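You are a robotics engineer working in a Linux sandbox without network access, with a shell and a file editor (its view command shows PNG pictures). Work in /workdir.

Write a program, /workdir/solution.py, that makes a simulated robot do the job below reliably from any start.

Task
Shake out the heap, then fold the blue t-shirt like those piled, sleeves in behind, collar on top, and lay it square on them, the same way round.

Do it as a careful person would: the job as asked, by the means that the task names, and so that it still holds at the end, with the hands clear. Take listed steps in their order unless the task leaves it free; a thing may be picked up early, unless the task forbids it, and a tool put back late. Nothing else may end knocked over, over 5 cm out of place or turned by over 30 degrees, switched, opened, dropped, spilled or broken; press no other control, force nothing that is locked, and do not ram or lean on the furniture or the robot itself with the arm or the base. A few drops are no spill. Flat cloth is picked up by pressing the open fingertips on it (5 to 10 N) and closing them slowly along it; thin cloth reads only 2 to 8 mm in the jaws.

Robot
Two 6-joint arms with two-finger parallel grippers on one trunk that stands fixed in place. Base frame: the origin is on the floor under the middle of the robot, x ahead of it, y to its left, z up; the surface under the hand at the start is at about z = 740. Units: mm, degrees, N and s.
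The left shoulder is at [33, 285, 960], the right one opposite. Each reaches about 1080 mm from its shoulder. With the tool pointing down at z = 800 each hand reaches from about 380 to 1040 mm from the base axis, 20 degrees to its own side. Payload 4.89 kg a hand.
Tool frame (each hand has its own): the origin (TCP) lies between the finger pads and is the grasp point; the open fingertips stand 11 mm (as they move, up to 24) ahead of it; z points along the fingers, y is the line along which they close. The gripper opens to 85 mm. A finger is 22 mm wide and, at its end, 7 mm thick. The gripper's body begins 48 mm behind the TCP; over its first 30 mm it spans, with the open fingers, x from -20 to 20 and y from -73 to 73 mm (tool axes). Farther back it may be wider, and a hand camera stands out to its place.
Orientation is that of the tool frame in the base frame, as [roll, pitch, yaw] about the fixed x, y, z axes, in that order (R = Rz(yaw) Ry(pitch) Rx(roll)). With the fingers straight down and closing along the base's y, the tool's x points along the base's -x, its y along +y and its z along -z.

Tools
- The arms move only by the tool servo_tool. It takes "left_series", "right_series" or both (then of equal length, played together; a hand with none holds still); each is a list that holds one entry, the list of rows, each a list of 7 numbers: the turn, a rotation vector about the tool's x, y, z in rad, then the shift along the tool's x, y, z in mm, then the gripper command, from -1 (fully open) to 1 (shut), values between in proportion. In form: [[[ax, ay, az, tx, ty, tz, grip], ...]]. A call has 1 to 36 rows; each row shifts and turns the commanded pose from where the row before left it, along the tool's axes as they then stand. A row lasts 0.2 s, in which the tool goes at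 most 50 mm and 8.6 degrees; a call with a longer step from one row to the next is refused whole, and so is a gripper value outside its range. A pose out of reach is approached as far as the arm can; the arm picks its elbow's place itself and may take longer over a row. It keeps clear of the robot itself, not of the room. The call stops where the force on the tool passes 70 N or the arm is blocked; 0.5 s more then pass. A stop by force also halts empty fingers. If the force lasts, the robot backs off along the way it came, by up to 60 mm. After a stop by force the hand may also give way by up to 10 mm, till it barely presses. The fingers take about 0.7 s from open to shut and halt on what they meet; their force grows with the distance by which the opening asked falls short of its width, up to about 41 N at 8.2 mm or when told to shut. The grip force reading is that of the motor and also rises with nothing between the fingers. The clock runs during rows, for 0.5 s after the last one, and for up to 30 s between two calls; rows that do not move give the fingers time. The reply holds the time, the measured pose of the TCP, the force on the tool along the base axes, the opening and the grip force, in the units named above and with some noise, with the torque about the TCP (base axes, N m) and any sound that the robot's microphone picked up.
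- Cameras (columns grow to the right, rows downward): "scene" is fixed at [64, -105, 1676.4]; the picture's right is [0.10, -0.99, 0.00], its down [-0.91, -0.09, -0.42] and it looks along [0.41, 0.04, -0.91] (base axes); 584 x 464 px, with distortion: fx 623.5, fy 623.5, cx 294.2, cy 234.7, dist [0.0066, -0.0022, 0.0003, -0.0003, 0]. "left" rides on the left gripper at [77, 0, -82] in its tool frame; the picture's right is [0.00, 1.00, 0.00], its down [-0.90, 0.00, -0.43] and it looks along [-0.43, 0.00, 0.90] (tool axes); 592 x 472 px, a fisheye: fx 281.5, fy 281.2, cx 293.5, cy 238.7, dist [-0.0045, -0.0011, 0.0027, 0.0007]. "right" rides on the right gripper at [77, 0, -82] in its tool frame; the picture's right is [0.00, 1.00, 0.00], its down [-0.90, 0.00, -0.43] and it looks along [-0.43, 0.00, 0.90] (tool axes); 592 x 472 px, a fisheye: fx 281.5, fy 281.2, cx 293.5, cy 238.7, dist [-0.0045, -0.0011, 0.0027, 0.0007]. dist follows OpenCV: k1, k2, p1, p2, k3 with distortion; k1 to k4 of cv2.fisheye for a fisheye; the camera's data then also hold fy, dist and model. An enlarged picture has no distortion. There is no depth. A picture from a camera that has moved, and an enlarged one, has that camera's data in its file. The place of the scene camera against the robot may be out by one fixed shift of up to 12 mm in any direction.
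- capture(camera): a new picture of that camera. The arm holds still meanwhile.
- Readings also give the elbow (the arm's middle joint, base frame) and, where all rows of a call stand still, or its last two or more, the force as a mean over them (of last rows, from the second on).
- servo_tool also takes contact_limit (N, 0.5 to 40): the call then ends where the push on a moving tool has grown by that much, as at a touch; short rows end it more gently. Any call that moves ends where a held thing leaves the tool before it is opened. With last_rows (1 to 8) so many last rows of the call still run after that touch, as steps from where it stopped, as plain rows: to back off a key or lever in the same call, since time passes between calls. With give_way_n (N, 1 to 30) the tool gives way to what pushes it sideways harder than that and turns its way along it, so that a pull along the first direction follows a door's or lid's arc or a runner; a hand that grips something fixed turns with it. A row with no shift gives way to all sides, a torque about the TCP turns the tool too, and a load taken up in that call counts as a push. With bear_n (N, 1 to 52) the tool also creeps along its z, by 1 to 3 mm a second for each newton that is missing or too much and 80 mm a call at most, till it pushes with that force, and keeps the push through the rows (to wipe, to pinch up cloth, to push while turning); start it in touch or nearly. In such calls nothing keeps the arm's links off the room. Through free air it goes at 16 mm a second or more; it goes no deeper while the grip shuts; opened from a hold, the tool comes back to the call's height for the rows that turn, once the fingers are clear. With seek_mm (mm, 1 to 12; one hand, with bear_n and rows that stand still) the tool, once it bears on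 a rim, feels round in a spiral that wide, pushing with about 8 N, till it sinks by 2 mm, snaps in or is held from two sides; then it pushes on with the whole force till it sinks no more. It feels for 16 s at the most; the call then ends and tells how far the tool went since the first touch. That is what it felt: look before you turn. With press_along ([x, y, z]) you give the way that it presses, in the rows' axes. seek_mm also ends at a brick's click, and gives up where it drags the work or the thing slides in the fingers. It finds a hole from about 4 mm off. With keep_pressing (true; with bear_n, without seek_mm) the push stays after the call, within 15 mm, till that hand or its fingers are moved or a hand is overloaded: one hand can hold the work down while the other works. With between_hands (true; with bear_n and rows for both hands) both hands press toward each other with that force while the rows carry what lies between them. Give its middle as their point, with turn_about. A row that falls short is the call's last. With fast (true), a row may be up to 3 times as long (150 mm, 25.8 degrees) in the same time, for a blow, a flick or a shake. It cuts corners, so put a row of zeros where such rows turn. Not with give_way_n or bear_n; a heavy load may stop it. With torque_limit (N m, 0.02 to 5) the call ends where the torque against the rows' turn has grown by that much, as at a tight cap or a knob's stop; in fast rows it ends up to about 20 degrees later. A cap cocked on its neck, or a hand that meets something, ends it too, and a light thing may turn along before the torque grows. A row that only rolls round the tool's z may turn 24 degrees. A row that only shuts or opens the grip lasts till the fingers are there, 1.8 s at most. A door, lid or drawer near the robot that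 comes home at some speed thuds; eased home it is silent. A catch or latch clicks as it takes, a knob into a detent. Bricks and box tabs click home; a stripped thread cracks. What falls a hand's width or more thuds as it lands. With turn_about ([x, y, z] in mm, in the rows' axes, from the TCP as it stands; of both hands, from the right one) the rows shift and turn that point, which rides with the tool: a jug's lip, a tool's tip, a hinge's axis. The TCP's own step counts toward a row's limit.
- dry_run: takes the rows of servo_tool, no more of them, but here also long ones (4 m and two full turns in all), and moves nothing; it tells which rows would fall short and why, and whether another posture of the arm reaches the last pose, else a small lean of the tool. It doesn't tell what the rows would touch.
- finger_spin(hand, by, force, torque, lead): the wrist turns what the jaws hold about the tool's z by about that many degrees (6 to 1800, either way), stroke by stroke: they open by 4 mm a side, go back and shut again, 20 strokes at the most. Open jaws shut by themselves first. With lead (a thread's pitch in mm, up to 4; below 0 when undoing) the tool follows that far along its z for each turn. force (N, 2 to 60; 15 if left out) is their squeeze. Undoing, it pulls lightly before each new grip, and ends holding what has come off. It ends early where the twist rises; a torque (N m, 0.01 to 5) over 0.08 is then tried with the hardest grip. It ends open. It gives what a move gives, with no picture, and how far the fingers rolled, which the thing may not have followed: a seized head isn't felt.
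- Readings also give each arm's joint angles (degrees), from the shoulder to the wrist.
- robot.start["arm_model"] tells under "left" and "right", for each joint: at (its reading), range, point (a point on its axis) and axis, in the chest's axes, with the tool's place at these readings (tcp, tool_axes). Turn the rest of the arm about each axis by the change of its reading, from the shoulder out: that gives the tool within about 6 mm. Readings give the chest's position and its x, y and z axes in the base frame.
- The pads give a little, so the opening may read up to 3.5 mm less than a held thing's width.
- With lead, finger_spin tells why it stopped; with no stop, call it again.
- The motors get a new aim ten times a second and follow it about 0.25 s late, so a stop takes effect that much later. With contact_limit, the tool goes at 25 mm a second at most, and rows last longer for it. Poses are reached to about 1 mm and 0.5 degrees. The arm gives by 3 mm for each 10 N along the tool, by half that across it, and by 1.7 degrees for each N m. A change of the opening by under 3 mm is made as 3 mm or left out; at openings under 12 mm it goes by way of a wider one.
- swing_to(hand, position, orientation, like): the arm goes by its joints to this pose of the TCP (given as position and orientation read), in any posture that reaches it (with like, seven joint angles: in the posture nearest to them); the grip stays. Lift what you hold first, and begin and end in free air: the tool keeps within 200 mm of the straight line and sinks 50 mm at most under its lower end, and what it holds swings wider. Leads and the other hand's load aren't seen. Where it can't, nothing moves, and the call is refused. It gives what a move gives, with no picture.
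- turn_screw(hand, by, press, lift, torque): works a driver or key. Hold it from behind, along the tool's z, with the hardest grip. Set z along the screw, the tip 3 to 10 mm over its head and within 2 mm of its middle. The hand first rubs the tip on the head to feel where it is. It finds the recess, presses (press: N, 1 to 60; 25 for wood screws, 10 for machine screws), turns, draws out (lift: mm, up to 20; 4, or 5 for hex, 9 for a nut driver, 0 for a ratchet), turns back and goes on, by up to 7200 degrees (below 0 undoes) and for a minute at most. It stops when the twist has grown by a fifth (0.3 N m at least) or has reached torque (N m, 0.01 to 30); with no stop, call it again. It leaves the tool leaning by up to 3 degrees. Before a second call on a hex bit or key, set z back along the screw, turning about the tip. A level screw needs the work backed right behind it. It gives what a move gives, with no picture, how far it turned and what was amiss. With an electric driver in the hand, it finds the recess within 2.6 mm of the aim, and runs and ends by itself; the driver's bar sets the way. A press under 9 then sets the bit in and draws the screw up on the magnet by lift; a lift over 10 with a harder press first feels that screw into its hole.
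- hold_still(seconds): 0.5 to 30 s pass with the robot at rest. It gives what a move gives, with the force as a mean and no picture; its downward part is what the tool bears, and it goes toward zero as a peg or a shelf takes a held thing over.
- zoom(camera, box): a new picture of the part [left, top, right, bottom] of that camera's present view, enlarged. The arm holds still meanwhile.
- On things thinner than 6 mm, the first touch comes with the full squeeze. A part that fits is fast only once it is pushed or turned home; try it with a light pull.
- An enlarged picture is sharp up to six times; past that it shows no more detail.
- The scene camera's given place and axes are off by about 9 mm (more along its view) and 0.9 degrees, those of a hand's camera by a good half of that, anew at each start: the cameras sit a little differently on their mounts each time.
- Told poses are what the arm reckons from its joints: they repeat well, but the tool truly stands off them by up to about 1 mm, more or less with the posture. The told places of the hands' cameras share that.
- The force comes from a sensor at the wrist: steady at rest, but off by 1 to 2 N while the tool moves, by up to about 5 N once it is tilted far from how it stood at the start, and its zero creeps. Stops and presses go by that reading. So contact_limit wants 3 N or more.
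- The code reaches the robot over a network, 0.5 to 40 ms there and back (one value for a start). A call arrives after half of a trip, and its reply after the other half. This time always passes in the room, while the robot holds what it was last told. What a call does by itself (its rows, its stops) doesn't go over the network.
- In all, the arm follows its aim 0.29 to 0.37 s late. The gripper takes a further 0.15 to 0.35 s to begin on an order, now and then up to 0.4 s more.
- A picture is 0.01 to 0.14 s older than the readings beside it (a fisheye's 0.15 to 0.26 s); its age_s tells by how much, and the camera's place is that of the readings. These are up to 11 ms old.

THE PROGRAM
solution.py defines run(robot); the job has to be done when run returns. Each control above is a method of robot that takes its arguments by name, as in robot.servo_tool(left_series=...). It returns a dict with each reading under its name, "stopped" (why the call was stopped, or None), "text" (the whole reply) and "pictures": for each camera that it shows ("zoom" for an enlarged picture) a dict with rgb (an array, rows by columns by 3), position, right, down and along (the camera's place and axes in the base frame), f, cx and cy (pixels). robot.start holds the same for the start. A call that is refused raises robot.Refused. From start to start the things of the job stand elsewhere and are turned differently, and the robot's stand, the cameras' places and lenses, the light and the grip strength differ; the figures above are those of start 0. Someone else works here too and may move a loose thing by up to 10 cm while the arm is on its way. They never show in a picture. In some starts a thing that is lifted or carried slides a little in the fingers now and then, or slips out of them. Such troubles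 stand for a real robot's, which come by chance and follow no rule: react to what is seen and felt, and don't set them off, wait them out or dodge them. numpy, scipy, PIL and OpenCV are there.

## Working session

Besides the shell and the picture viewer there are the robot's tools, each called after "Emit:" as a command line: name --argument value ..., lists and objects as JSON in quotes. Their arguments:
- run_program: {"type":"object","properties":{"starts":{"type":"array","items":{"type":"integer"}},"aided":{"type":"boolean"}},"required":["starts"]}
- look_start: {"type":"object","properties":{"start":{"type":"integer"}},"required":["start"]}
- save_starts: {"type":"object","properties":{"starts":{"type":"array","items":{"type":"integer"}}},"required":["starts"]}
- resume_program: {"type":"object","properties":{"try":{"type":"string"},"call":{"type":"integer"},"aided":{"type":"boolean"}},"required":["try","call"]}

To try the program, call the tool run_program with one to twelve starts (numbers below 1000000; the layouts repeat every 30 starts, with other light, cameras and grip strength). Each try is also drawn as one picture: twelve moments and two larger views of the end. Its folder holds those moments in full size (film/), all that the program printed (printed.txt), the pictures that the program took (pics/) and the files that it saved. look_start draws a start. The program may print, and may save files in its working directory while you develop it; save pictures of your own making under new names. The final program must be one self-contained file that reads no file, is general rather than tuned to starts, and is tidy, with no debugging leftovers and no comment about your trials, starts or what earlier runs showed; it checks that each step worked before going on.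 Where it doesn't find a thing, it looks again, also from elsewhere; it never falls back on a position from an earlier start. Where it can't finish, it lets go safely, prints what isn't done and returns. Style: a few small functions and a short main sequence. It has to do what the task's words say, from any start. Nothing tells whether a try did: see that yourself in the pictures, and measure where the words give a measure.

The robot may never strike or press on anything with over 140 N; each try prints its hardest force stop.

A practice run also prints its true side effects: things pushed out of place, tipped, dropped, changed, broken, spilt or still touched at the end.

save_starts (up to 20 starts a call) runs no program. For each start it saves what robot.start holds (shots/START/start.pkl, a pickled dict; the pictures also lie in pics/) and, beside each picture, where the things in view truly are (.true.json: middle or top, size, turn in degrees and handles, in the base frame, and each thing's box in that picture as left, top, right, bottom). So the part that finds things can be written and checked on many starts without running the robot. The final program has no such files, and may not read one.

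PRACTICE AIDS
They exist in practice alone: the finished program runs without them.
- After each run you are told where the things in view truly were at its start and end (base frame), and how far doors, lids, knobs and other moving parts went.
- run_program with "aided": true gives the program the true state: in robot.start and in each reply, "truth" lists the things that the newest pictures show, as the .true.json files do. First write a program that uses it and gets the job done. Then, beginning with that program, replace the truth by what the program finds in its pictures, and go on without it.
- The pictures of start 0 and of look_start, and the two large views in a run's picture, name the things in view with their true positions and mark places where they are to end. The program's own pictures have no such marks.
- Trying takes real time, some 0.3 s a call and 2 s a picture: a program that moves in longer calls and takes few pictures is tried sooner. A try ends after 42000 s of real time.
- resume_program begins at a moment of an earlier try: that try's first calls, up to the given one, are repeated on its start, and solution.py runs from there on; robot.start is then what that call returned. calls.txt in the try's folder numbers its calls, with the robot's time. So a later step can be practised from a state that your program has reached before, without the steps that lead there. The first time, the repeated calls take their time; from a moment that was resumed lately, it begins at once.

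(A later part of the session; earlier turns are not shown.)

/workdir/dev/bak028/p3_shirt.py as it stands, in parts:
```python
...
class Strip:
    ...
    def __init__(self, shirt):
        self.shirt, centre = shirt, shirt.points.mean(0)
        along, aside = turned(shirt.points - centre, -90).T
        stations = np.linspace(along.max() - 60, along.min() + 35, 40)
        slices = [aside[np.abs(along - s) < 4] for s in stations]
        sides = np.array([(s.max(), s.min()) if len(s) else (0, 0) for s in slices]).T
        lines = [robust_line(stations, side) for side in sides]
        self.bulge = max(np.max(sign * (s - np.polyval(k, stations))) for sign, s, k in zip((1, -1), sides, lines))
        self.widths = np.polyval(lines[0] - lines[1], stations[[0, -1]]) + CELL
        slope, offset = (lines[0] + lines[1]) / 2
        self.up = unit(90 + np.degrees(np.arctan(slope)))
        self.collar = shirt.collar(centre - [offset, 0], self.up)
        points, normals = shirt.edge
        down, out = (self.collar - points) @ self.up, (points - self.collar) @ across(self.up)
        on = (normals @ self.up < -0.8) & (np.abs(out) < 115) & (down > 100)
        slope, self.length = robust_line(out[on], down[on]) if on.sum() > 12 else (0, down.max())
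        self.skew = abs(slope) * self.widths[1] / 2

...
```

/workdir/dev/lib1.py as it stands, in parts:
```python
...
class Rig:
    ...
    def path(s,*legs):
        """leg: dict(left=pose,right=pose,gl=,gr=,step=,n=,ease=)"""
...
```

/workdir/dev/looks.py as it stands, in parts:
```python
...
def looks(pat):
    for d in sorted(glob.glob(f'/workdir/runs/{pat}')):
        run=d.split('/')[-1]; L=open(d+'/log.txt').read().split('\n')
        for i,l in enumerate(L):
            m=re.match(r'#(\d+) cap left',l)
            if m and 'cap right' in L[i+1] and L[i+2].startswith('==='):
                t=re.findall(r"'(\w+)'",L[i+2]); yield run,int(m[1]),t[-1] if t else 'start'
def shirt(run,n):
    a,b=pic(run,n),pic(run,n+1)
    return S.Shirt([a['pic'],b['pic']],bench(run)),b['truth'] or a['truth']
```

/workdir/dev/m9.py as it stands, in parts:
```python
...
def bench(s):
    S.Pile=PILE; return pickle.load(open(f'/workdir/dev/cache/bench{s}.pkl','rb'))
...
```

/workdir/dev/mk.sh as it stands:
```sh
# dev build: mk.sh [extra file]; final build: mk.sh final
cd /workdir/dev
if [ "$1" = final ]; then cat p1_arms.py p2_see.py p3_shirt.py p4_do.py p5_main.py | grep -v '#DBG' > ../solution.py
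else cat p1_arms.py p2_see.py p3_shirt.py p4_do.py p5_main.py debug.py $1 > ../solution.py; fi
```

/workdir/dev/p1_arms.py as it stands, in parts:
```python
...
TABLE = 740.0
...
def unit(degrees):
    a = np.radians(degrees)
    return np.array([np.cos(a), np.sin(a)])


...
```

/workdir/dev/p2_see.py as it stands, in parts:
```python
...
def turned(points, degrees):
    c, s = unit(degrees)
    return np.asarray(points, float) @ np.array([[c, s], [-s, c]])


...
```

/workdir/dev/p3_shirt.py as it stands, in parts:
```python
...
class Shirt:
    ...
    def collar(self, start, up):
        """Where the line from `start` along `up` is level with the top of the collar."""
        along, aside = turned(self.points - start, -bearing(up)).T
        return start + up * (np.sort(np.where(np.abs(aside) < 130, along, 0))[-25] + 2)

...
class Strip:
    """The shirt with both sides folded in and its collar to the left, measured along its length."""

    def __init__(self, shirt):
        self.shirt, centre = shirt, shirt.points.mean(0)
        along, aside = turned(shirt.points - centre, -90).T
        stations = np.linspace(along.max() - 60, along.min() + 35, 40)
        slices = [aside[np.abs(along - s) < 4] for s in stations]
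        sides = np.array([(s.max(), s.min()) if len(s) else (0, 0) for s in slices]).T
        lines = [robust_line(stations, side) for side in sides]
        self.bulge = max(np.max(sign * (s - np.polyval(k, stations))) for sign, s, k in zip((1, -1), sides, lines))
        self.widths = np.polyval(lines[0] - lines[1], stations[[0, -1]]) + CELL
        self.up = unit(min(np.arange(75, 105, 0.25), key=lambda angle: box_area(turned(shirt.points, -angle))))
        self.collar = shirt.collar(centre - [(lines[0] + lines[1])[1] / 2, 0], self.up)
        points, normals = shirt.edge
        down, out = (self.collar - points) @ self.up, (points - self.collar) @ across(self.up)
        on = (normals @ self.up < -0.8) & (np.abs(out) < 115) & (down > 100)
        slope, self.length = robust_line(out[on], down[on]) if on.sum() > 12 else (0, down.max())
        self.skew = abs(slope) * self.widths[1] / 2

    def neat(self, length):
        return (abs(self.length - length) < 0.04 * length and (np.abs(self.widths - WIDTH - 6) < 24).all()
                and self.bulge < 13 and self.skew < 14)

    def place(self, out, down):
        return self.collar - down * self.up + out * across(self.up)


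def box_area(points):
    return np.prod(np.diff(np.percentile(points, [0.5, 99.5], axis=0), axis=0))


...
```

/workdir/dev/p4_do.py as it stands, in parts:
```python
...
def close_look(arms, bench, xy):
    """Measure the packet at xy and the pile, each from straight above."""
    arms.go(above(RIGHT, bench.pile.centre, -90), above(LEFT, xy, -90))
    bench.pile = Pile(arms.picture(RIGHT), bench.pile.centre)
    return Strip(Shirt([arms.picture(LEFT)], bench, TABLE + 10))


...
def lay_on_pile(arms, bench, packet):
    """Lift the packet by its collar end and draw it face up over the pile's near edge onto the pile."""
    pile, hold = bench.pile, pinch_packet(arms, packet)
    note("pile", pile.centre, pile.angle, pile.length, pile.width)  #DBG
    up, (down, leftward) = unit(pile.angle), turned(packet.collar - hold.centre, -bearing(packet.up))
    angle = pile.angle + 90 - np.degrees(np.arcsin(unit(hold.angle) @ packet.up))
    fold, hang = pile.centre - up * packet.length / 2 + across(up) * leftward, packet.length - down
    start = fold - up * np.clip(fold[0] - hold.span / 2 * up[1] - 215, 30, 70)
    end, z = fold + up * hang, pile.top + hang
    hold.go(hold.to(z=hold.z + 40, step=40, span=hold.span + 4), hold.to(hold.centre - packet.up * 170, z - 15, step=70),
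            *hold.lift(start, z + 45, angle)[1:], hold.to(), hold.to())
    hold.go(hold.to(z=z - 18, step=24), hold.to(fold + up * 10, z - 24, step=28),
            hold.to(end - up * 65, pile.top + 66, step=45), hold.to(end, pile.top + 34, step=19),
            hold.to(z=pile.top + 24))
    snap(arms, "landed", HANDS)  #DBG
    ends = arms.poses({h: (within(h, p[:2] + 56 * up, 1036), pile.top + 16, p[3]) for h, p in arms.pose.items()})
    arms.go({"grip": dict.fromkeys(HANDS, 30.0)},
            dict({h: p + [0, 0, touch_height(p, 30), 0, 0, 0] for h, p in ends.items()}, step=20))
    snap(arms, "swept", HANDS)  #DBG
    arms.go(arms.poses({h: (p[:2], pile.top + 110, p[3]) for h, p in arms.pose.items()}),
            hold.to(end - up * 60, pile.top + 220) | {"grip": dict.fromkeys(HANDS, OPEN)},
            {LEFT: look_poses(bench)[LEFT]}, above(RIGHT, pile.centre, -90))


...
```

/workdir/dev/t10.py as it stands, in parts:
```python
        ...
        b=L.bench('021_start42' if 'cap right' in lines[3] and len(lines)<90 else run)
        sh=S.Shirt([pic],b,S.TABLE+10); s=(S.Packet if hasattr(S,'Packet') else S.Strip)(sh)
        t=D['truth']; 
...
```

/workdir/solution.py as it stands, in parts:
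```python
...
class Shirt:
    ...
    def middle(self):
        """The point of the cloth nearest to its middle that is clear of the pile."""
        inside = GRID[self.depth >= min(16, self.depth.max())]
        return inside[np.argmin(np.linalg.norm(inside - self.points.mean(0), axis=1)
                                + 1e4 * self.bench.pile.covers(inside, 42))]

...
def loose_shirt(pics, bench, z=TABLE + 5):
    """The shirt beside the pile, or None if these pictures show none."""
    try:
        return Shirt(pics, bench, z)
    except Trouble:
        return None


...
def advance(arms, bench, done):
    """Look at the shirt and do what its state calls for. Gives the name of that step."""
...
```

Emit:
run_program --starts '[0,24,26,14,1,28]'

```text
start 0: the program ran to its end; ended at 50 s after 23 calls; force stops 0; side effects: none; picture: runs/029_start0/film.png
truly, at the start (base frame, mm): blue works t-shirt middle [366.0, 9.0, 786.0], its own corners (two of the hem, then the upper outer ends) [[461.0, -40.0, 742.0], [431.0, -19.0, 741.0], [466.0, 42.0, 770.0], [464.0, 28.0, 744.0]], the middle of its top edge [309.0, 35.0, 819.0], 13% lying open; folded blue t-shirt middle [497.0, -412.0, 777.0], turned -73.0 degrees; folded blue t-shirt middle [508.0, -404.0, 757.0], turned -75.0 degrees; shirt board middle [492.0, -410.0, 744.0], turned -74.0 degrees
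truly, at the end (base frame, mm): blue works t-shirt middle [366.0, 9.0, 786.0], its own corners (two of the hem, then the upper outer ends) [[461.0, -40.0, 742.0], [431.0, -19.0, 741.0], [466.0, 42.0, 770.0], [464.0, 28.0, 744.0]], the middle of its top edge [309.0, 35.0, 819.0], 13% lying open; folded blue t-shirt middle [497.0, -412.0, 777.0], turned -73.0 degrees; folded blue t-shirt middle [508.0, -404.0, 757.0], turned -75.0 degrees; shirt board middle [492.0, -410.0, 744.0], turned -74.0 degrees
14 extra 1.0 {'left': ([460, 78, 1100], [0, 1, 0, 0, 0, 0]), 'right': ([493, -489, 1100], [0, 3, -1, 0, 0, 0])} 
4 extra 0.1 {'left': ([614, 332, 1120], [-1, 1, 2, 0, 0, 0])} 
12 extra 1.0 {'left': ([574, 292, 891], [0, 0, 0, 0, 0, 0]), 'right': ([346, 292, 891], [1, 1, -1, 0, 0, 0])} 
14 extra 0.1 {'left': ([574, 254, 883], [1, 0, 0, 0, 0, 0]), 'right': ([346, 254, 883], [-1, 0, 0, 0, 0, 0])} 
15 extra 1.0 {'left': ([217, -376, 1117], [3, -1, 1, 0, 0, 0]), 'right': ([285, -597, 1117], [-2, -1, 1, 0, 0, 0])} 
18 extra 0.1 {'left': ([558, -271, 809], [1, 1, 0, 0, 0, 0]), 'right': ([626, -492, 809], [0, -1, 0, 0, 0, 0])} 
4 extra 0.7 {'left': ([611, -255, 801], [0, -1, 1, 0, 0, 0]), 'right': ([679, -476, 801], [0, 0, 0, 0, 0, 0])} 
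25 extra 0.2 {'left': ([572, 352, 1080], [-4, -1, 1, 0, 0, 0]), 'right': ([493, -489, 1100], [0, 0, 0, 0, 0, 0])}

start 24: the program ran to its end; ended at 50 s after 23 calls; force stops 0; side effects: none; picture: runs/029_start24/film.png
truly, at the start (base frame, mm): blue works t-shirt middle [402.0, -159.0, 786.0], its own corners (two of the hem, then the upper outer ends) [[489.0, -221.0, 742.0], [462.0, -197.0, 741.0], [506.0, -140.0, 771.0], [502.0, -154.0, 744.0]], the middle of its top edge [350.0, -125.0, 819.0], 13% lying open; folded blue t-shirt middle [459.0, -433.0, 777.0], turned -79.0 degrees; folded blue t-shirt middle [472.0, -419.0, 757.0], turned -82.0 degrees; shirt board middle [454.0, -430.0, 744.0], turned -80.0 degrees
truly, at the end (base frame, mm): blue works t-shirt middle [402.0, -159.0, 786.0], its own corners (two of the hem, then the upper outer ends) [[489.0, -221.0, 742.0], [462.0, -197.0, 741.0], [506.0, -140.0, 771.0], [502.0, -154.0, 744.0]], the middle of its top edge [350.0, -125.0, 819.0], 13% lying open; folded blue t-shirt middle [459.0, -433.0, 777.0], turned -79.0 degrees; folded blue t-shirt middle [472.0, -419.0, 757.0], turned -82.0 degrees; shirt board middle [454.0, -430.0, 744.0], turned -80.0 degrees
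13 extra 1.0 {'left': ([460, 78, 1100], [1, 1, -1, 0, 0, 0]), 'right': ([458, -521, 1100], [1, 1, -1, 0, 0, 0])} 
4 extra 1.0 {'left': ([614, 332, 1120], [-1, -1, 0, 0, 0, 0])} 
13 extra 1.0 {'left': ([574, 292, 891], [0, 1, 0, 0, 0, 0]), 'right': ([346, 292, 891], [0, -1, -2, 0, 0, 0])} 
14 extra 0.1 {'left': ([574, 254, 883], [0, 0, 0, 0, 0, 0]), 'right': ([346, 254, 883], [-1, 0, -1, 0, 0, 0])} 
15 extra 0.2 {'left': ([215, -374, 1117], [2, -1, 2, 0, 0, 0]), 'right': ([260, -600, 1117], [0, 1, 3, 0, 0, 0])} 
17 extra 1.0 {'left': ([537, -311, 809], [0, 0, 0, 0, 0, 0]), 'right': ([581, -537, 809], [-1, 1, 0, 0, 0, 0])} 
4 extra 1.0 {'left': ([592, -300, 801], [0, 0, 0, 0, 0, 0]), 'right': ([636, -527, 800], [0, 0, 0, 0, 0, 0])} 
25 extra 0.1 {'left': ([576, 270, 1080], [-1, -1, 1, 0, 0, 0]), 'right': ([458, -521, 1100], [0, -1, 0, 0, 0, 0])}

start 26: the program ran to its end; ended at 51 s after 23 calls; force stops 0; side effects: none; picture: runs/029_start26/film.png
truly, at the start (base frame, mm): blue works t-shirt middle [356.0, -78.0, 786.0], its own corners (two of the hem, then the upper outer ends) [[429.0, -156.0, 742.0], [407.0, -127.0, 741.0], [461.0, -80.0, 770.0], [454.0, -93.0, 744.0]], the middle of its top edge [311.0, -35.0, 819.0], 12% lying open; folded blue t-shirt middle [430.0, -522.0, 777.0], turned -93.0 degrees; folded blue t-shirt middle [447.0, -523.0, 757.0], turned -96.0 degrees; shirt board middle [426.0, -518.0, 744.0], turned -94.0 degrees
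truly, at the end (base frame, mm): blue works t-shirt middle [356.0, -78.0, 786.0], its own corners (two of the hem, then the upper outer ends) [[429.0, -156.0, 742.0], [407.0, -127.0, 741.0], [461.0, -80.0, 770.0], [454.0, -93.0, 744.0]], the middle of its top edge [311.0, -35.0, 819.0], 12% lying open; folded blue t-shirt middle [430.0, -522.0, 777.0], turned -93.0 degrees; folded blue t-shirt middle [447.0, -523.0, 757.0], turned -96.0 degrees; shirt board middle [426.0, -518.0, 744.0], turned -94.0 degrees
13 extra 1.1 {'left': ([460, 78, 1100], [-1, 2, 0, 0, 0, 0]), 'right': ([426, -597, 1100], [1, 2, 0, 0, 0, 0])} 
4 extra 1.0 {'left': ([614, 332, 1120], [-1, 0, 0, 0, 0, 0])} 
13 extra 1.1 {'left': ([574, 292, 891], [0, 1, 0, 0, 0, 0]), 'right': ([346, 292, 891], [1, 0, -2, 0, 0, 0])} 
14 extra 0.1 {'left': ([574, 254, 883], [0, 1, 0, 0, 0, 0]), 'right': ([346, 254, 883], [0, 0, -1, 0, 0, 0])} 
15 extra 0.4 {'left': ([215, -392, 1117], [0, 0, 1, 0, 0, 0]), 'right': ([201, -622, 1117], [-1, 0, 2, 0, 0, 0])} 
17 extra 0.2 {'left': ([535, -411, 809], [1, 0, 0, 0, 0, 0]), 'right': ([521, -642, 809], [1, 0, 1, 0, 0, 0])} 
4 extra 1.6 {'left': ([591, -415, 808], [0, 0, 0, 0, 0, 0]), 'right': ([577, -645, 800], [0, -1, 0, 0, 0, 0])} 
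23 extra 0.2 {'left': ([568, 258, 1080], [-1, 0, 1, 0, 0, 0]), 'right': ([426, -597, 1100], [0, 1, 0, 0, 0, 0])}

start 14: the program ran to its end; ended at 50 s after 23 calls; force stops 0; side effects: none; picture: runs/029_start14/film.png
truly, at the start (base frame, mm): blue works t-shirt middle [676.0, 209.0, 786.0], its own corners (two of the hem, then the upper outer ends) [[778.0, 177.0, 742.0], [745.0, 192.0, 741.0], [769.0, 258.0, 770.0], [769.0, 244.0, 744.0]], the middle of its top edge [616.0, 225.0, 819.0], 13% lying open; folded blue t-shirt middle [817.0, -107.0, 777.0], turned -91.0 degrees; folded blue t-shirt middle [833.0, -105.0, 757.0], turned -94.0 degrees; shirt board middle [812.0, -102.0, 744.0], turned -93.0 degrees
truly, at the end (base frame, mm): blue works t-shirt middle [676.0, 209.0, 786.0], its own corners (two of the hem, then the upper outer ends) [[778.0, 177.0, 742.0], [745.0, 192.0, 741.0], [769.0, 258.0, 770.0], [769.0, 244.0, 744.0]], the middle of its top edge [616.0, 225.0, 819.0], 13% lying open; folded blue t-shirt middle [817.0, -107.0, 777.0], turned -91.0 degrees; folded blue t-shirt middle [833.0, -105.0, 757.0], turned -94.0 degrees; shirt board middle [812.0, -102.0, 744.0], turned -93.0 degrees
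15 extra 1.1 {'left': ([602, 211, 1100], [0, 0, 1, 0, 0, 0]), 'right': ([812, -183, 1100], [0, 0, 1, 0, 0, 0])} 
4 extra 1.1 {'left': ([756, 465, 990], [0, -2, 1, 0, 0, 0])} 
12 extra 1.1 {'left': ([716, 425, 761], [-1, 1, 0, 0, 0, 0]), 'right': ([488, 425, 761], [0, -1, -1, 0, 0, 0])} 
14 extra 0.2 {'left': ([716, 387, 753], [0, 0, 0, 0, 0, 0]), 'right': ([488, 387, 759], [0, 0, 0, 0, 0, 0])} 
15 extra 0.2 {'left': ([560, 14, 1117], [-2, 0, -1, 0, 0, 0]), 'right': ([556, -217, 1117], [-3, 0, 0, 0, 0, 0])} 
18 extra 0.2 {'left': ([917, 8, 809], [1, 1, 0, 0, 0, 0]), 'right': ([913, -223, 809], [-1, 0, -2, 0, 0, 0])} 
4 extra 0.8 {'left': ([973, 7, 808], [-1, 0, 0, 0, 0, 0]), 'right': ([969, -224, 803], [0, 0, 1, 0, 0, 0])} 
23 extra 0.2 {'left': ([758, 598, 1080], [-1, 0, -1, 0, 0, 0]), 'right': ([812, -183, 1100], [0, 0, -1, 0, 0, 0])}

start 1: the program ran to its end; ended at 49 s after 23 calls; force stops 0; side effects: none; picture: runs/029_start1/film.png
truly, at the start (base frame, mm): blue works t-shirt middle [716.0, 63.0, 786.0], its own corners (two of the hem, then the upper outer ends) [[823.0, 53.0, 742.0], [787.0, 60.0, 741.0], [797.0, 131.0, 770.0], [800.0, 117.0, 744.0]], the middle of its top edge [654.0, 66.0, 819.0], 12% lying open; folded blue t-shirt middle [793.0, -360.0, 777.0], turned -73.0 degrees; folded blue t-shirt middle [804.0, -352.0, 757.0], turned -75.0 degrees; shirt board middle [787.0, -358.0, 744.0], turned -74.0 degrees
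truly, at the end (base frame, mm): blue works t-shirt middle [716.0, 63.0, 786.0], its own corners (two of the hem, then the upper outer ends) [[823.0, 53.0, 742.0], [787.0, 60.0, 741.0], [797.0, 131.0, 770.0], [800.0, 117.0, 744.0]], the middle of its top edge [654.0, 66.0, 819.0], 12% lying open; folded blue t-shirt middle [793.0, -360.0, 777.0], turned -73.0 degrees; folded blue t-shirt middle [804.0, -352.0, 757.0], turned -75.0 degrees; shirt board middle [787.0, -358.0, 744.0], turned -74.0 degrees
14 extra 1.1 {'left': ([600, 78, 1100], [2, 2, 0, 0, 0, 0]), 'right': ([789, -438, 1100], [0, 1, 0, 0, 0, 0])} 
4 extra 1.1 {'left': ([754, 332, 1120], [-1, -3, 0, 0, 0, 0])} 
12 extra 1.0 {'left': ([714, 292, 891], [0, 2, 0, 0, 0, 0]), 'right': ([486, 292, 891], [0, -1, 0, 0, 0, 0])} 
14 extra 0.2 {'left': ([714, 254, 883], [0, 0, 0, 0, 0, 0]), 'right': ([486, 254, 883], [0, 1, 0, 0, 0, 0])} 
15 extra 0.3 {'left': ([512, -323, 1117], [0, -1, 0, 0, 0, 0]), 'right': ([579, -544, 1117], [3, 1, 1, 0, 0, 0])} 
18 extra 0.2 {'left': ([854, -220, 809], [1, 0, 0, 0, 0, 0]), 'right': ([921, -442, 809], [1, -1, 1, 0, 0, 0])} 
4 extra 1.6 {'left': ([894, -194, 812], [0, -1, 0, 0, 0, 0]), 'right': ([974, -426, 802], [0, -1, 0, 0, 0, 0])} 
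25 extra 1.1 {'left': ([754, 410, 1080], [-1, 0, 2, 0, 0, 0]), 'right': ([789, -438, 1100], [-1, 0, -1, 0, 0, 0])}

start 28: the program ran to its end; ended at 45 s after 23 calls; force stops 0; side effects: none; picture: runs/029_start28/film.png
truly, at the start (base frame, mm): blue works t-shirt middle [457.0, -47.0, 786.0], its own corners (two of the hem, then the upper outer ends) [[564.0, -46.0, 742.0], [528.0, -43.0, 741.0], [529.0, 28.0, 770.0], [534.0, 15.0, 744.0]], the middle of its top edge [395.0, -51.0, 819.0], 12% lying open; folded blue t-shirt middle [549.0, -411.0, 777.0], turned -106.0 degrees; folded blue t-shirt middle [564.0, -404.0, 757.0], turned -108.0 degrees; shirt board middle [546.0, -406.0, 744.0], turned -107.0 degrees
truly, at the end (base frame, mm): blue works t-shirt middle [457.0, -47.0, 786.0], its own corners (two of the hem, then the upper outer ends) [[564.0, -46.0, 742.0], [528.0, -43.0, 741.0], [529.0, 28.0, 770.0], [534.0, 15.0, 744.0]], the middle of its top edge [395.0, -51.0, 819.0], 12% lying open; folded blue t-shirt middle [549.0, -411.0, 777.0], turned -106.0 degrees; folded blue t-shirt middle [564.0, -404.0, 757.0], turned -108.0 degrees; shirt board middle [546.0, -406.0, 744.0], turned -107.0 degrees
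14 extra 0.3 {'left': ([460, 78, 1100], [0, 0, 0, 0, 0, 0]), 'right': ([546, -487, 1100], [0, 0, 0, 0, 0, 0])} 
4 extra 0.5 {'left': ([614, 332, 1120], [1, 0, -2, 0, 0, 0])} 
12 extra 0.2 {'left': ([574, 292, 891], [-1, 0, 0, 0, 0, 0]), 'right': ([346, 292, 891], [3, 0, 0, 0, 0, 0])} 
14 extra 0.1 {'left': ([574, 254, 883], [0, 0, 0, 0, 0, 0]), 'right': ([346, 254, 883], [0, 0, 0, 0, 0, 0])} 
14 extra 0.3 {'left': ([333, -229, 1117], [0, -1, -1, 0, 0, 0]), 'right': ([270, -452, 1117], [-2, 0, -3, 0, 0, 1])} 
18 extra 0.2 {'left': ([676, -327, 809], [0, -1, 0, 0, 0, 0]), 'right': ([613, -549, 809], [0, -1, 1, 0, 0, 0])} 
4 extra 0.8 {'left': ([730, -342, 810], [1, 0, 0, 0, 0, 0]), 'right': ([667, -564, 800], [1, 0, 0, 0, 0, 0])} 
23 extra 0.3 {'left': ([572, 352, 1080], [-2, 0, -2, 0, 0, 0]), 'right': ([546, -487, 1100], [-1, 0, 1, 0, 0, 0])}
```

```bash
cd /workdir; sed -i 's/end, z = fold + up \* hang, pile.top + hang/end, z = fold + up * (hang + 4), pile.top + hang/' dev/p4_do.py; sh dev/mk.sh
cat > dev/t13.py <<'E'
# decisions of the present code on old looks
import sys,os,time,re; sys.path[:0]=['/workdir','/workdir/dev']; os.chdir('/tmp/w')
import solution as S, numpy as np, looks as L
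S.note=lambda *a: a[0] in('crease','neat','strip') and print('      ',*[round(float(x),2) if isinstance(x,(float,np.floating)) else x for x in a])
def stub(name):
    def f(arms,bench,*a,**k):
        print('   ->',name,[ {h:np.round(p) for h,p in x.items()} if isinstance(x,dict) else (np.round(x,1) if isinstance(x,np.ndarray) else (x.middle(),len(x.points)*4) if isinstance(x,S.Shirt) else type(x).__name__) for x in a])
    return f
for n in 'shake_heap shake_by_tip spread_by_ends spread_by_side fold_far_side fold_in_half lay_on_pile take_off_pile'.split(): setattr(S,n,stub(n))
S.snap=lambda *a,**k:None
class A:
    def __init__(s,run,n): s.p={'left':L.pic(run,n)['pic'],'right':L.pic(run,n+1)['pic']}
    def picture(s,h): return s.p[h]
    def pictures(s): return list(s.p.values())
    def go(s,*a): pass
for run,n,last in L.looks(sys.argv[1]):
    log=open(f'/workdir/runs/{run}/log.txt').read()
    done=eval(re.search(rf'#{n+1} cap right.*\n=== look (\[.*?\])',log)[1]); fin=eval(re.search(r'finished (\[.*?\])',log)[1])
    print(run,n,done[-1:],'   old:',fin[len(done):][:1])
    if done[:1]!=['survey']: done=['survey']+done
    if done[-1]=='half': continue
    try: print('   =',S.advance(A(run,n),L.bench(run),done))
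    except S.Trouble as e: print('  TROUBLE',e)
E
python dev/t13.py '021_start[45]*' 2>&1 | cut -c1-170
python - <<'E'
import sys,os; sys.path[:0]=['/workdir','/workdir/dev']; os.chdir('/tmp/w')
import solution as S, looks as L, glob
for d in sorted(glob.glob('/workdir/runs/016*')):
    run=d.split('/')[-1]; b=L.bench(run); s=S.loose_shirt([L.pic(run,n)['pic'] for n in (2,3)],b,795); print(run,s and len(s.points)*4,end='; ')
E
```

```text
021_start42 16 ['survey']    old: ['heap']
   -> shake_heap [(array([626., 104.]), 36840)]
   = heap
021_start42 22 ['heap']    old: ['tip']
   -> shake_by_tip [(array([802., 346.]), 93916), array([-0.4, -0.9], dtype=float32)]
   = tip
021_start42 30 ['tip']    old: ['ends']
   -> spread_by_ends [(array([658., 250.]), 143116), {'left': array([1., 1.], dtype=float32), 'right': array([-1., -1.], dtype=float32)}]
   = ends
021_start42 40 ['ends']    old: ['side']
   -> spread_by_side [{'left': array([571., 336.]), 'right': array([994., -98.])}, 'int']
   = side
021_start42 49 ['side']    old: ['side']
   -> spread_by_side [{'left': array([810., 547.]), 'right': array([736., -44.])}, 'int', array([-1.,  0.])]
   = side
021_start42 58 ['side']    old: ['near side']
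   -> spread_by_side [{'left': array([715., 555.]), 'right': array([680., -69.])}, 'int', array([-1., -0.])]
   = near side
021_start42 67 ['near side']    old: ['far side']
       crease [133.9 142.6] 6.06
   -> fold_far_side ['Flank', array([[403.9, 571.8],
       [388.7, -28.5]])]
   = far side
021_start42 74 ['far side']    old: ['half']
       strip [529.9 622. ] 90.0 len 689.7 w [264.8 271.7] bulge 5.99 skew 1.97 letters 0
       neat True
   -> fold_in_half ['Strip']
   = half
021_start42 84 ['half']    old: ['astray']
021_start42 116 ['astray']    old: ['heap']
   -> take_off_pile ['tuple']
   = heap
021_start49 16 ['survey']    old: ['heap']
   -> shake_heap [(array([532., -70.]), 38384)]
   = heap
021_start49 22 ['heap']    old: ['tip']
   -> shake_by_tip [(array([734., 272.]), 84284), array([-0.5, -0.8], dtype=float32)]
   = tip
021_start49 30 ['tip']    old: ['ends']
   -> spread_by_ends [(array([664., 214.]), 131304), {'left': array([1., 1.], dtype=float32), 'right': array([-1., -1.], dtype=float32)}]
   = ends
021_start49 43 ['ends']    old: ['side']
   -> spread_by_side [{'left': array([464., 293.]), 'right': array([ 888., -132.])}, 'int']
   = side
021_start49 54 ['side']    old: ['side']
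   -> spread_by_side [{'left': array([719., 473.]), 'right': array([ 672., -107.])}, 'int', array([-1.,  0.])]
   = side
021_start49 64 ['side']    old: ['near side']
   -> spread_by_side [{'left': array([636., 503.]), 'right': array([ 609., -117.])}, 'int', array([-1.,  0.])]
   = near side
021_start49 73 ['near side']    old: ['far side']
       crease [139.4 148. ] 2.78
   -> fold_far_side ['Flank', array([[ 325.7,  490.3],
       [ 325.4, -109.8]])]
   = far side
021_start49 80 ['far side']    old: ['half']
       strip [456.5 541.4] 90.5 len 688.22 w [271.  279.9] bulge 4.21 skew 1.55 letters 0
       neat True
   -> fold_in_half ['Strip']
   = half
021_start49 90 ['half']    old: ['astray']
021_start49 122 ['astray']    old: ['trouble']
   -> shake_heap [(array([ 510., -124.]), 28576)]
   = heap
021_start56 16 ['survey']    old: ['heap']
   -> shake_heap [(array([354., -82.]), 42320)]
   = heap
021_start56 22 ['heap']    old: ['tip']
   -> shake_by_tip [(array([652., 138.]), 89088), array([-0.4, -0.9], dtype=float32)]
   = tip
021_start56 30 ['tip']    old: ['ends']
   -> spread_by_ends [(array([560.,  34.]), 113792), {'left': array([0., 1.], dtype=float32), 'right': array([-0., -1.], dtype=float32)}]
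   = ends
021_start56 43 ['ends']    old: ['side']
   -> spread_by_side [{'left': array([378., 114.]), 'right': array([ 806., -314.])}, 'int']
   = side
021_start56 53 ['side']    old: ['side']
   -> spread_by_side [{'left': array([681., 292.]), 'right': array([ 570., -288.])}, 'int', array([-1. ,  0.1])]
   = side
021_start56 63 ['side']    old: ['near side']
   -> spread_by_side [{'left': array([616., 340.]), 'right': array([ 608., -280.])}, 'int', array([-1., -0.])]
   = near side
021_start56 72 ['near side']    old: ['far side']
       crease [139.8 134.2] 4.82
   -> fold_far_side ['Flank', array([[ 313.8,  357.9],
       [ 316. , -242.1]])]
   = far side
021_start56 79 ['far side']    old: ['half']
       strip [444.3 409.1] 91.0 len 683.22 w [266.6 285.7] bulge 6.52 skew 5.9 letters 0
       neat True
   -> fold_in_half ['Strip']
   = half
021_start56 89 ['half']    old: ['astray']
021_start56 121 ['astray']    old: ['heap']
   -> take_off_pile ['tuple']
   = heap
016_start30 41676; 016_start31 40772; 016_start33 39792; 016_start34 38940; 016_start39 37980; 016_start42 40128; 016_start44 38696; 016_start45 38400; 016_start49 40420; 016_start52 38512; 016_start54 36192; 016_start56 40976; 
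```

```bash
cd /workdir/dev; python - <<'E'
def sub(f,a,b):
    s=open(f).read(); assert s.count(a)==1,(f,a,s.count(a)); open(f,'w').write(s.replace(a,b))
f='p3_shirt.py'
sub(f,'''measured along its length."""

    def __init__(self, shirt):''','''measured along its length.

    It points along the middle between its sides or, if `boxed`, along the smallest box round it."""

    def __init__(self, shirt, boxed=False):''')
sub(f,'''        self.up = unit(min(np.arange(75, 105, 0.25), key=lambda angle: box_area(turned(shirt.points, -angle))))
        self.collar = shirt.collar(centre - [(lines[0] + lines[1])[1] / 2, 0], self.up)
''','''        slope, offset = (lines[0] + lines[1]) / 2
        self.up = unit(box_bearing(shirt.points) if boxed else 90 + np.degrees(np.arctan(slope)))
        self.collar = shirt.collar(centre - [offset, 0], self.up)
''')
sub(f,'''def box_area(points):
    return np.prod(np.diff(np.percentile(points, [0.5, 99.5], axis=0), axis=0))
''','''def box_bearing(points):
    def area(angle):
        return np.prod(np.diff(np.percentile(turned(points, -angle), [0.5, 99.5], axis=0), axis=0))

    return min(np.arange(75, 105, 0.25), key=area)
''')
sub('p4_do.py','bench, TABLE + 10))','bench, TABLE + 10), boxed=True)')
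sub('t10.py',"(S.Packet if hasattr(S,'Packet') else S.Strip)(sh)","S.Strip(sh,True)")
E
sh mk.sh; cd ..; python dev/t10.py '021_start42' '028*'; python dev/m9.py hfv 12 | tail -8
```

```text
021_start42 [536.4 331. ] 89.2 350.5 [271. 290.] 3.0 1.9 [532.0, 310.0, 742.0]
028_start42 [534.6 328. ] 90.0 374.5 [267. 281.] 10.4 2.4 [532.0, 307.0, 742.0]
   -> far side [ 332. -186.] 10.7
     pinch {'left': ([657, -30, 744, 0, -3, 4], 0, 762), 'right': ([437, -30, 744, 0, 3, 4], 0, 526)}
   -> half [547. 320.] 13.4
     pinch {'left': ([663, 239, 747, 0, -1, -11], 0, 620), 'right': ([431, 239, 747, 0, 1, -11], 0, 789)}
   -> pile 25.5
     pinch {'left': ([667, -231, 789, -39, 1, -1], -39, 892)}
     pinch {'left': ([766, -239, 792, -36, 15, -11], -36, 968)}
     pinch {'left': ([662, -301, 791, -43, 9, -8], -43, 942)}
```

Emit:
run_program --starts '[86,61,84,74,69,88]' --aided true

```text
start 86: the program ran to its end; ended at 232 s after 125 calls; force stops 0; side effects: none; picture: runs/030_start86/film.png
truly, at the start (base frame, mm): blue works t-shirt middle [356.0, -78.0, 786.0], its own corners (two of the hem, then the upper outer ends) [[429.0, -156.0, 742.0], [407.0, -127.0, 741.0], [461.0, -80.0, 770.0], [454.0, -93.0, 744.0]], the middle of its top edge [311.0, -35.0, 819.0], 12% lying open; folded blue t-shirt middle [430.0, -522.0, 777.0], turned -93.0 degrees; folded blue t-shirt middle [447.0, -523.0, 757.0], turned -96.0 degrees; shirt board middle [426.0, -518.0, 744.0], turned -94.0 degrees
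truly, at the end (base frame, mm): blue works t-shirt middle [417.0, -519.0, 801.0], its own corners (two of the hem, then the upper outer ends) [[579.0, -454.0, 796.0], [503.0, -582.0, 799.0], [419.0, -475.0, 798.0], [449.0, -562.0, 792.0]], the middle of its top edge [586.0, -544.0, 793.0], 27% lying open
Steps: survey, heap, tip, ends, ends, side, side, near side, far side, half, pile
The shirt lies folded on the pile.

start 61: the program ran to its end; ended at 215 s after 113 calls; force stops 0; side effects: none; picture: runs/030_start61/film.png
truly, at the start (base frame, mm): blue works t-shirt middle [716.0, 63.0, 786.0], its own corners (two of the hem, then the upper outer ends) [[823.0, 53.0, 742.0], [787.0, 60.0, 741.0], [797.0, 131.0, 770.0], [800.0, 117.0, 744.0]], the middle of its top edge [654.0, 66.0, 819.0], 12% lying open
truly, at the end (base frame, mm): blue works t-shirt middle [779.0, -369.0, 800.0], its own corners (two of the hem, then the upper outer ends) [[904.0, -305.0, 797.0], [873.0, -376.0, 796.0], [773.0, -318.0, 802.0], [850.0, -397.0, 795.0]], the middle of its top edge [943.0, -317.0, 789.0], 27% lying open
Steps: survey, heap, tip, ends, side, side, near side, far side, half, pile
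The shirt lies folded on the pile.

start 84: the program ran to its end; ended at 259 s after 132 calls; force stops 0; side effects: none; picture: runs/030_start84/film.png
truly, at the start (base frame, mm): blue works t-shirt middle [402.0, -159.0, 786.0], its own corners (two of the hem, then the upper outer ends) [[489.0, -221.0, 742.0], [462.0, -197.0, 741.0], [506.0, -140.0, 771.0], [502.0, -154.0, 744.0]], the middle of its top edge [350.0, -125.0, 819.0], 13% lying open; folded blue t-shirt middle [459.0, -433.0, 777.0], turned -79.0 degrees; folded blue t-shirt middle [472.0, -419.0, 757.0], turned -82.0 degrees; shirt board middle [454.0, -430.0, 744.0], turned -80.0 degrees
truly, at the end (base frame, mm): blue works t-shirt middle [669.0, 161.0, 754.0], its own corners (two of the hem, then the upper outer ends) [[472.0, -22.0, 745.0], [791.0, -213.0, 749.0], [546.0, 257.0, 744.0], [779.0, 464.0, 753.0]], the middle of its top edge [666.0, 421.0, 742.0], 39% lying open
Steps: survey, heap, tip, ends, ends, ends, tip, ends, ends, ends, tip, ends
Not done: the shirt is not folded and laid on the pile.

start 74: the program ran to its end; ended at 241 s after 128 calls; force stops 0; side effects: none; picture: runs/030_start74/film.png
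truly, at the start (base frame, mm): blue works t-shirt middle [676.0, 209.0, 786.0], its own corners (two of the hem, then the upper outer ends) [[778.0, 177.0, 742.0], [745.0, 192.0, 741.0], [769.0, 258.0, 770.0], [769.0, 244.0, 744.0]], the middle of its top edge [616.0, 225.0, 819.0], 13% lying open; folded blue t-shirt middle [817.0, -107.0, 777.0], turned -91.0 degrees; folded blue t-shirt middle [833.0, -105.0, 757.0], turned -94.0 degrees; shirt board middle [812.0, -102.0, 744.0], turned -93.0 degrees
truly, at the end (base frame, mm): blue works t-shirt middle [789.0, -113.0, 799.0], its own corners (two of the hem, then the upper outer ends) [[949.0, -32.0, 798.0], [932.0, -165.0, 792.0], [805.0, -54.0, 806.0], [820.0, -173.0, 797.0]], the middle of its top edge [953.0, -139.0, 795.0], 27% lying open
Steps: survey, heap, tip, ends, ends, side, side, near side, far side, half, pile
The shirt lies folded on the pile.

start 69: the program ran to its end; ended at 218 s after 113 calls; force stops 0; side effects: none; picture: runs/030_start69/film.png
truly, at the start (base frame, mm): blue works t-shirt middle [538.0, 156.0, 786.0], its own corners (two of the hem, then the upper outer ends) [[614.0, 80.0, 742.0], [591.0, 109.0, 741.0], [643.0, 157.0, 770.0], [637.0, 144.0, 744.0]], the middle of its top edge [492.0, 198.0, 819.0], 12% lying open; folded blue t-shirt middle [652.0, -205.0, 777.0], turned -88.0 degrees; folded blue t-shirt middle [669.0, -199.0, 757.0], turned -91.0 degrees; shirt board middle [648.0, -201.0, 744.0], turned -89.0 degrees
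truly, at the end (base frame, mm): blue works t-shirt middle [633.0, -209.0, 799.0], its own corners (two of the hem, then the upper outer ends) [[766.0, -130.0, 796.0], [743.0, -314.0, 799.0], [670.0, -149.0, 811.0], [681.0, -258.0, 805.0]], the middle of its top edge [811.0, -195.0, 789.0], 28% lying open
Steps: survey, heap, tip, ends, side, side, near side, far side, half, pile
The shirt lies folded on the pile.

start 88: the program ran to its end; ended at 274 s after 143 calls; force stops 1, the hardest at 70 N; side effects: none; picture: runs/030_start88/film.png
truly, at the start (base frame, mm): blue works t-shirt middle [457.0, -47.0, 786.0], its own corners (two of the hem, then the upper outer ends) [[564.0, -46.0, 742.0], [528.0, -43.0, 741.0], [529.0, 28.0, 770.0], [534.0, 15.0, 744.0]], the middle of its top edge [395.0, -51.0, 819.0], 12% lying open; folded blue t-shirt middle [549.0, -411.0, 777.0], turned -106.0 degrees; folded blue t-shirt middle [564.0, -404.0, 757.0], turned -108.0 degrees; shirt board middle [546.0, -406.0, 744.0], turned -107.0 degrees
truly, at the end (base frame, mm): blue works t-shirt middle [507.0, 192.0, 748.0], its own corners (two of the hem, then the upper outer ends) [[593.0, 18.0, 758.0], [295.0, -122.0, 761.0], [444.0, 341.0, 741.0], [839.0, 311.0, 743.0]], the middle of its top edge [503.0, 481.0, 742.0], 66% lying open
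Looking again: stopped in row 10 (left hand): the force on the tool passed its limit at 70 N (the readings are from after the stop); the commanded pose is now the measured one
Looking again: stopped in row 3 (left hand): the held thing left the tool; the commanded pose is now the measured one
Steps: survey, heap, tip, ends, side, side, side, side, tip, ends, ends, side
Not done: the shirt is not folded and laid on the pile.
```

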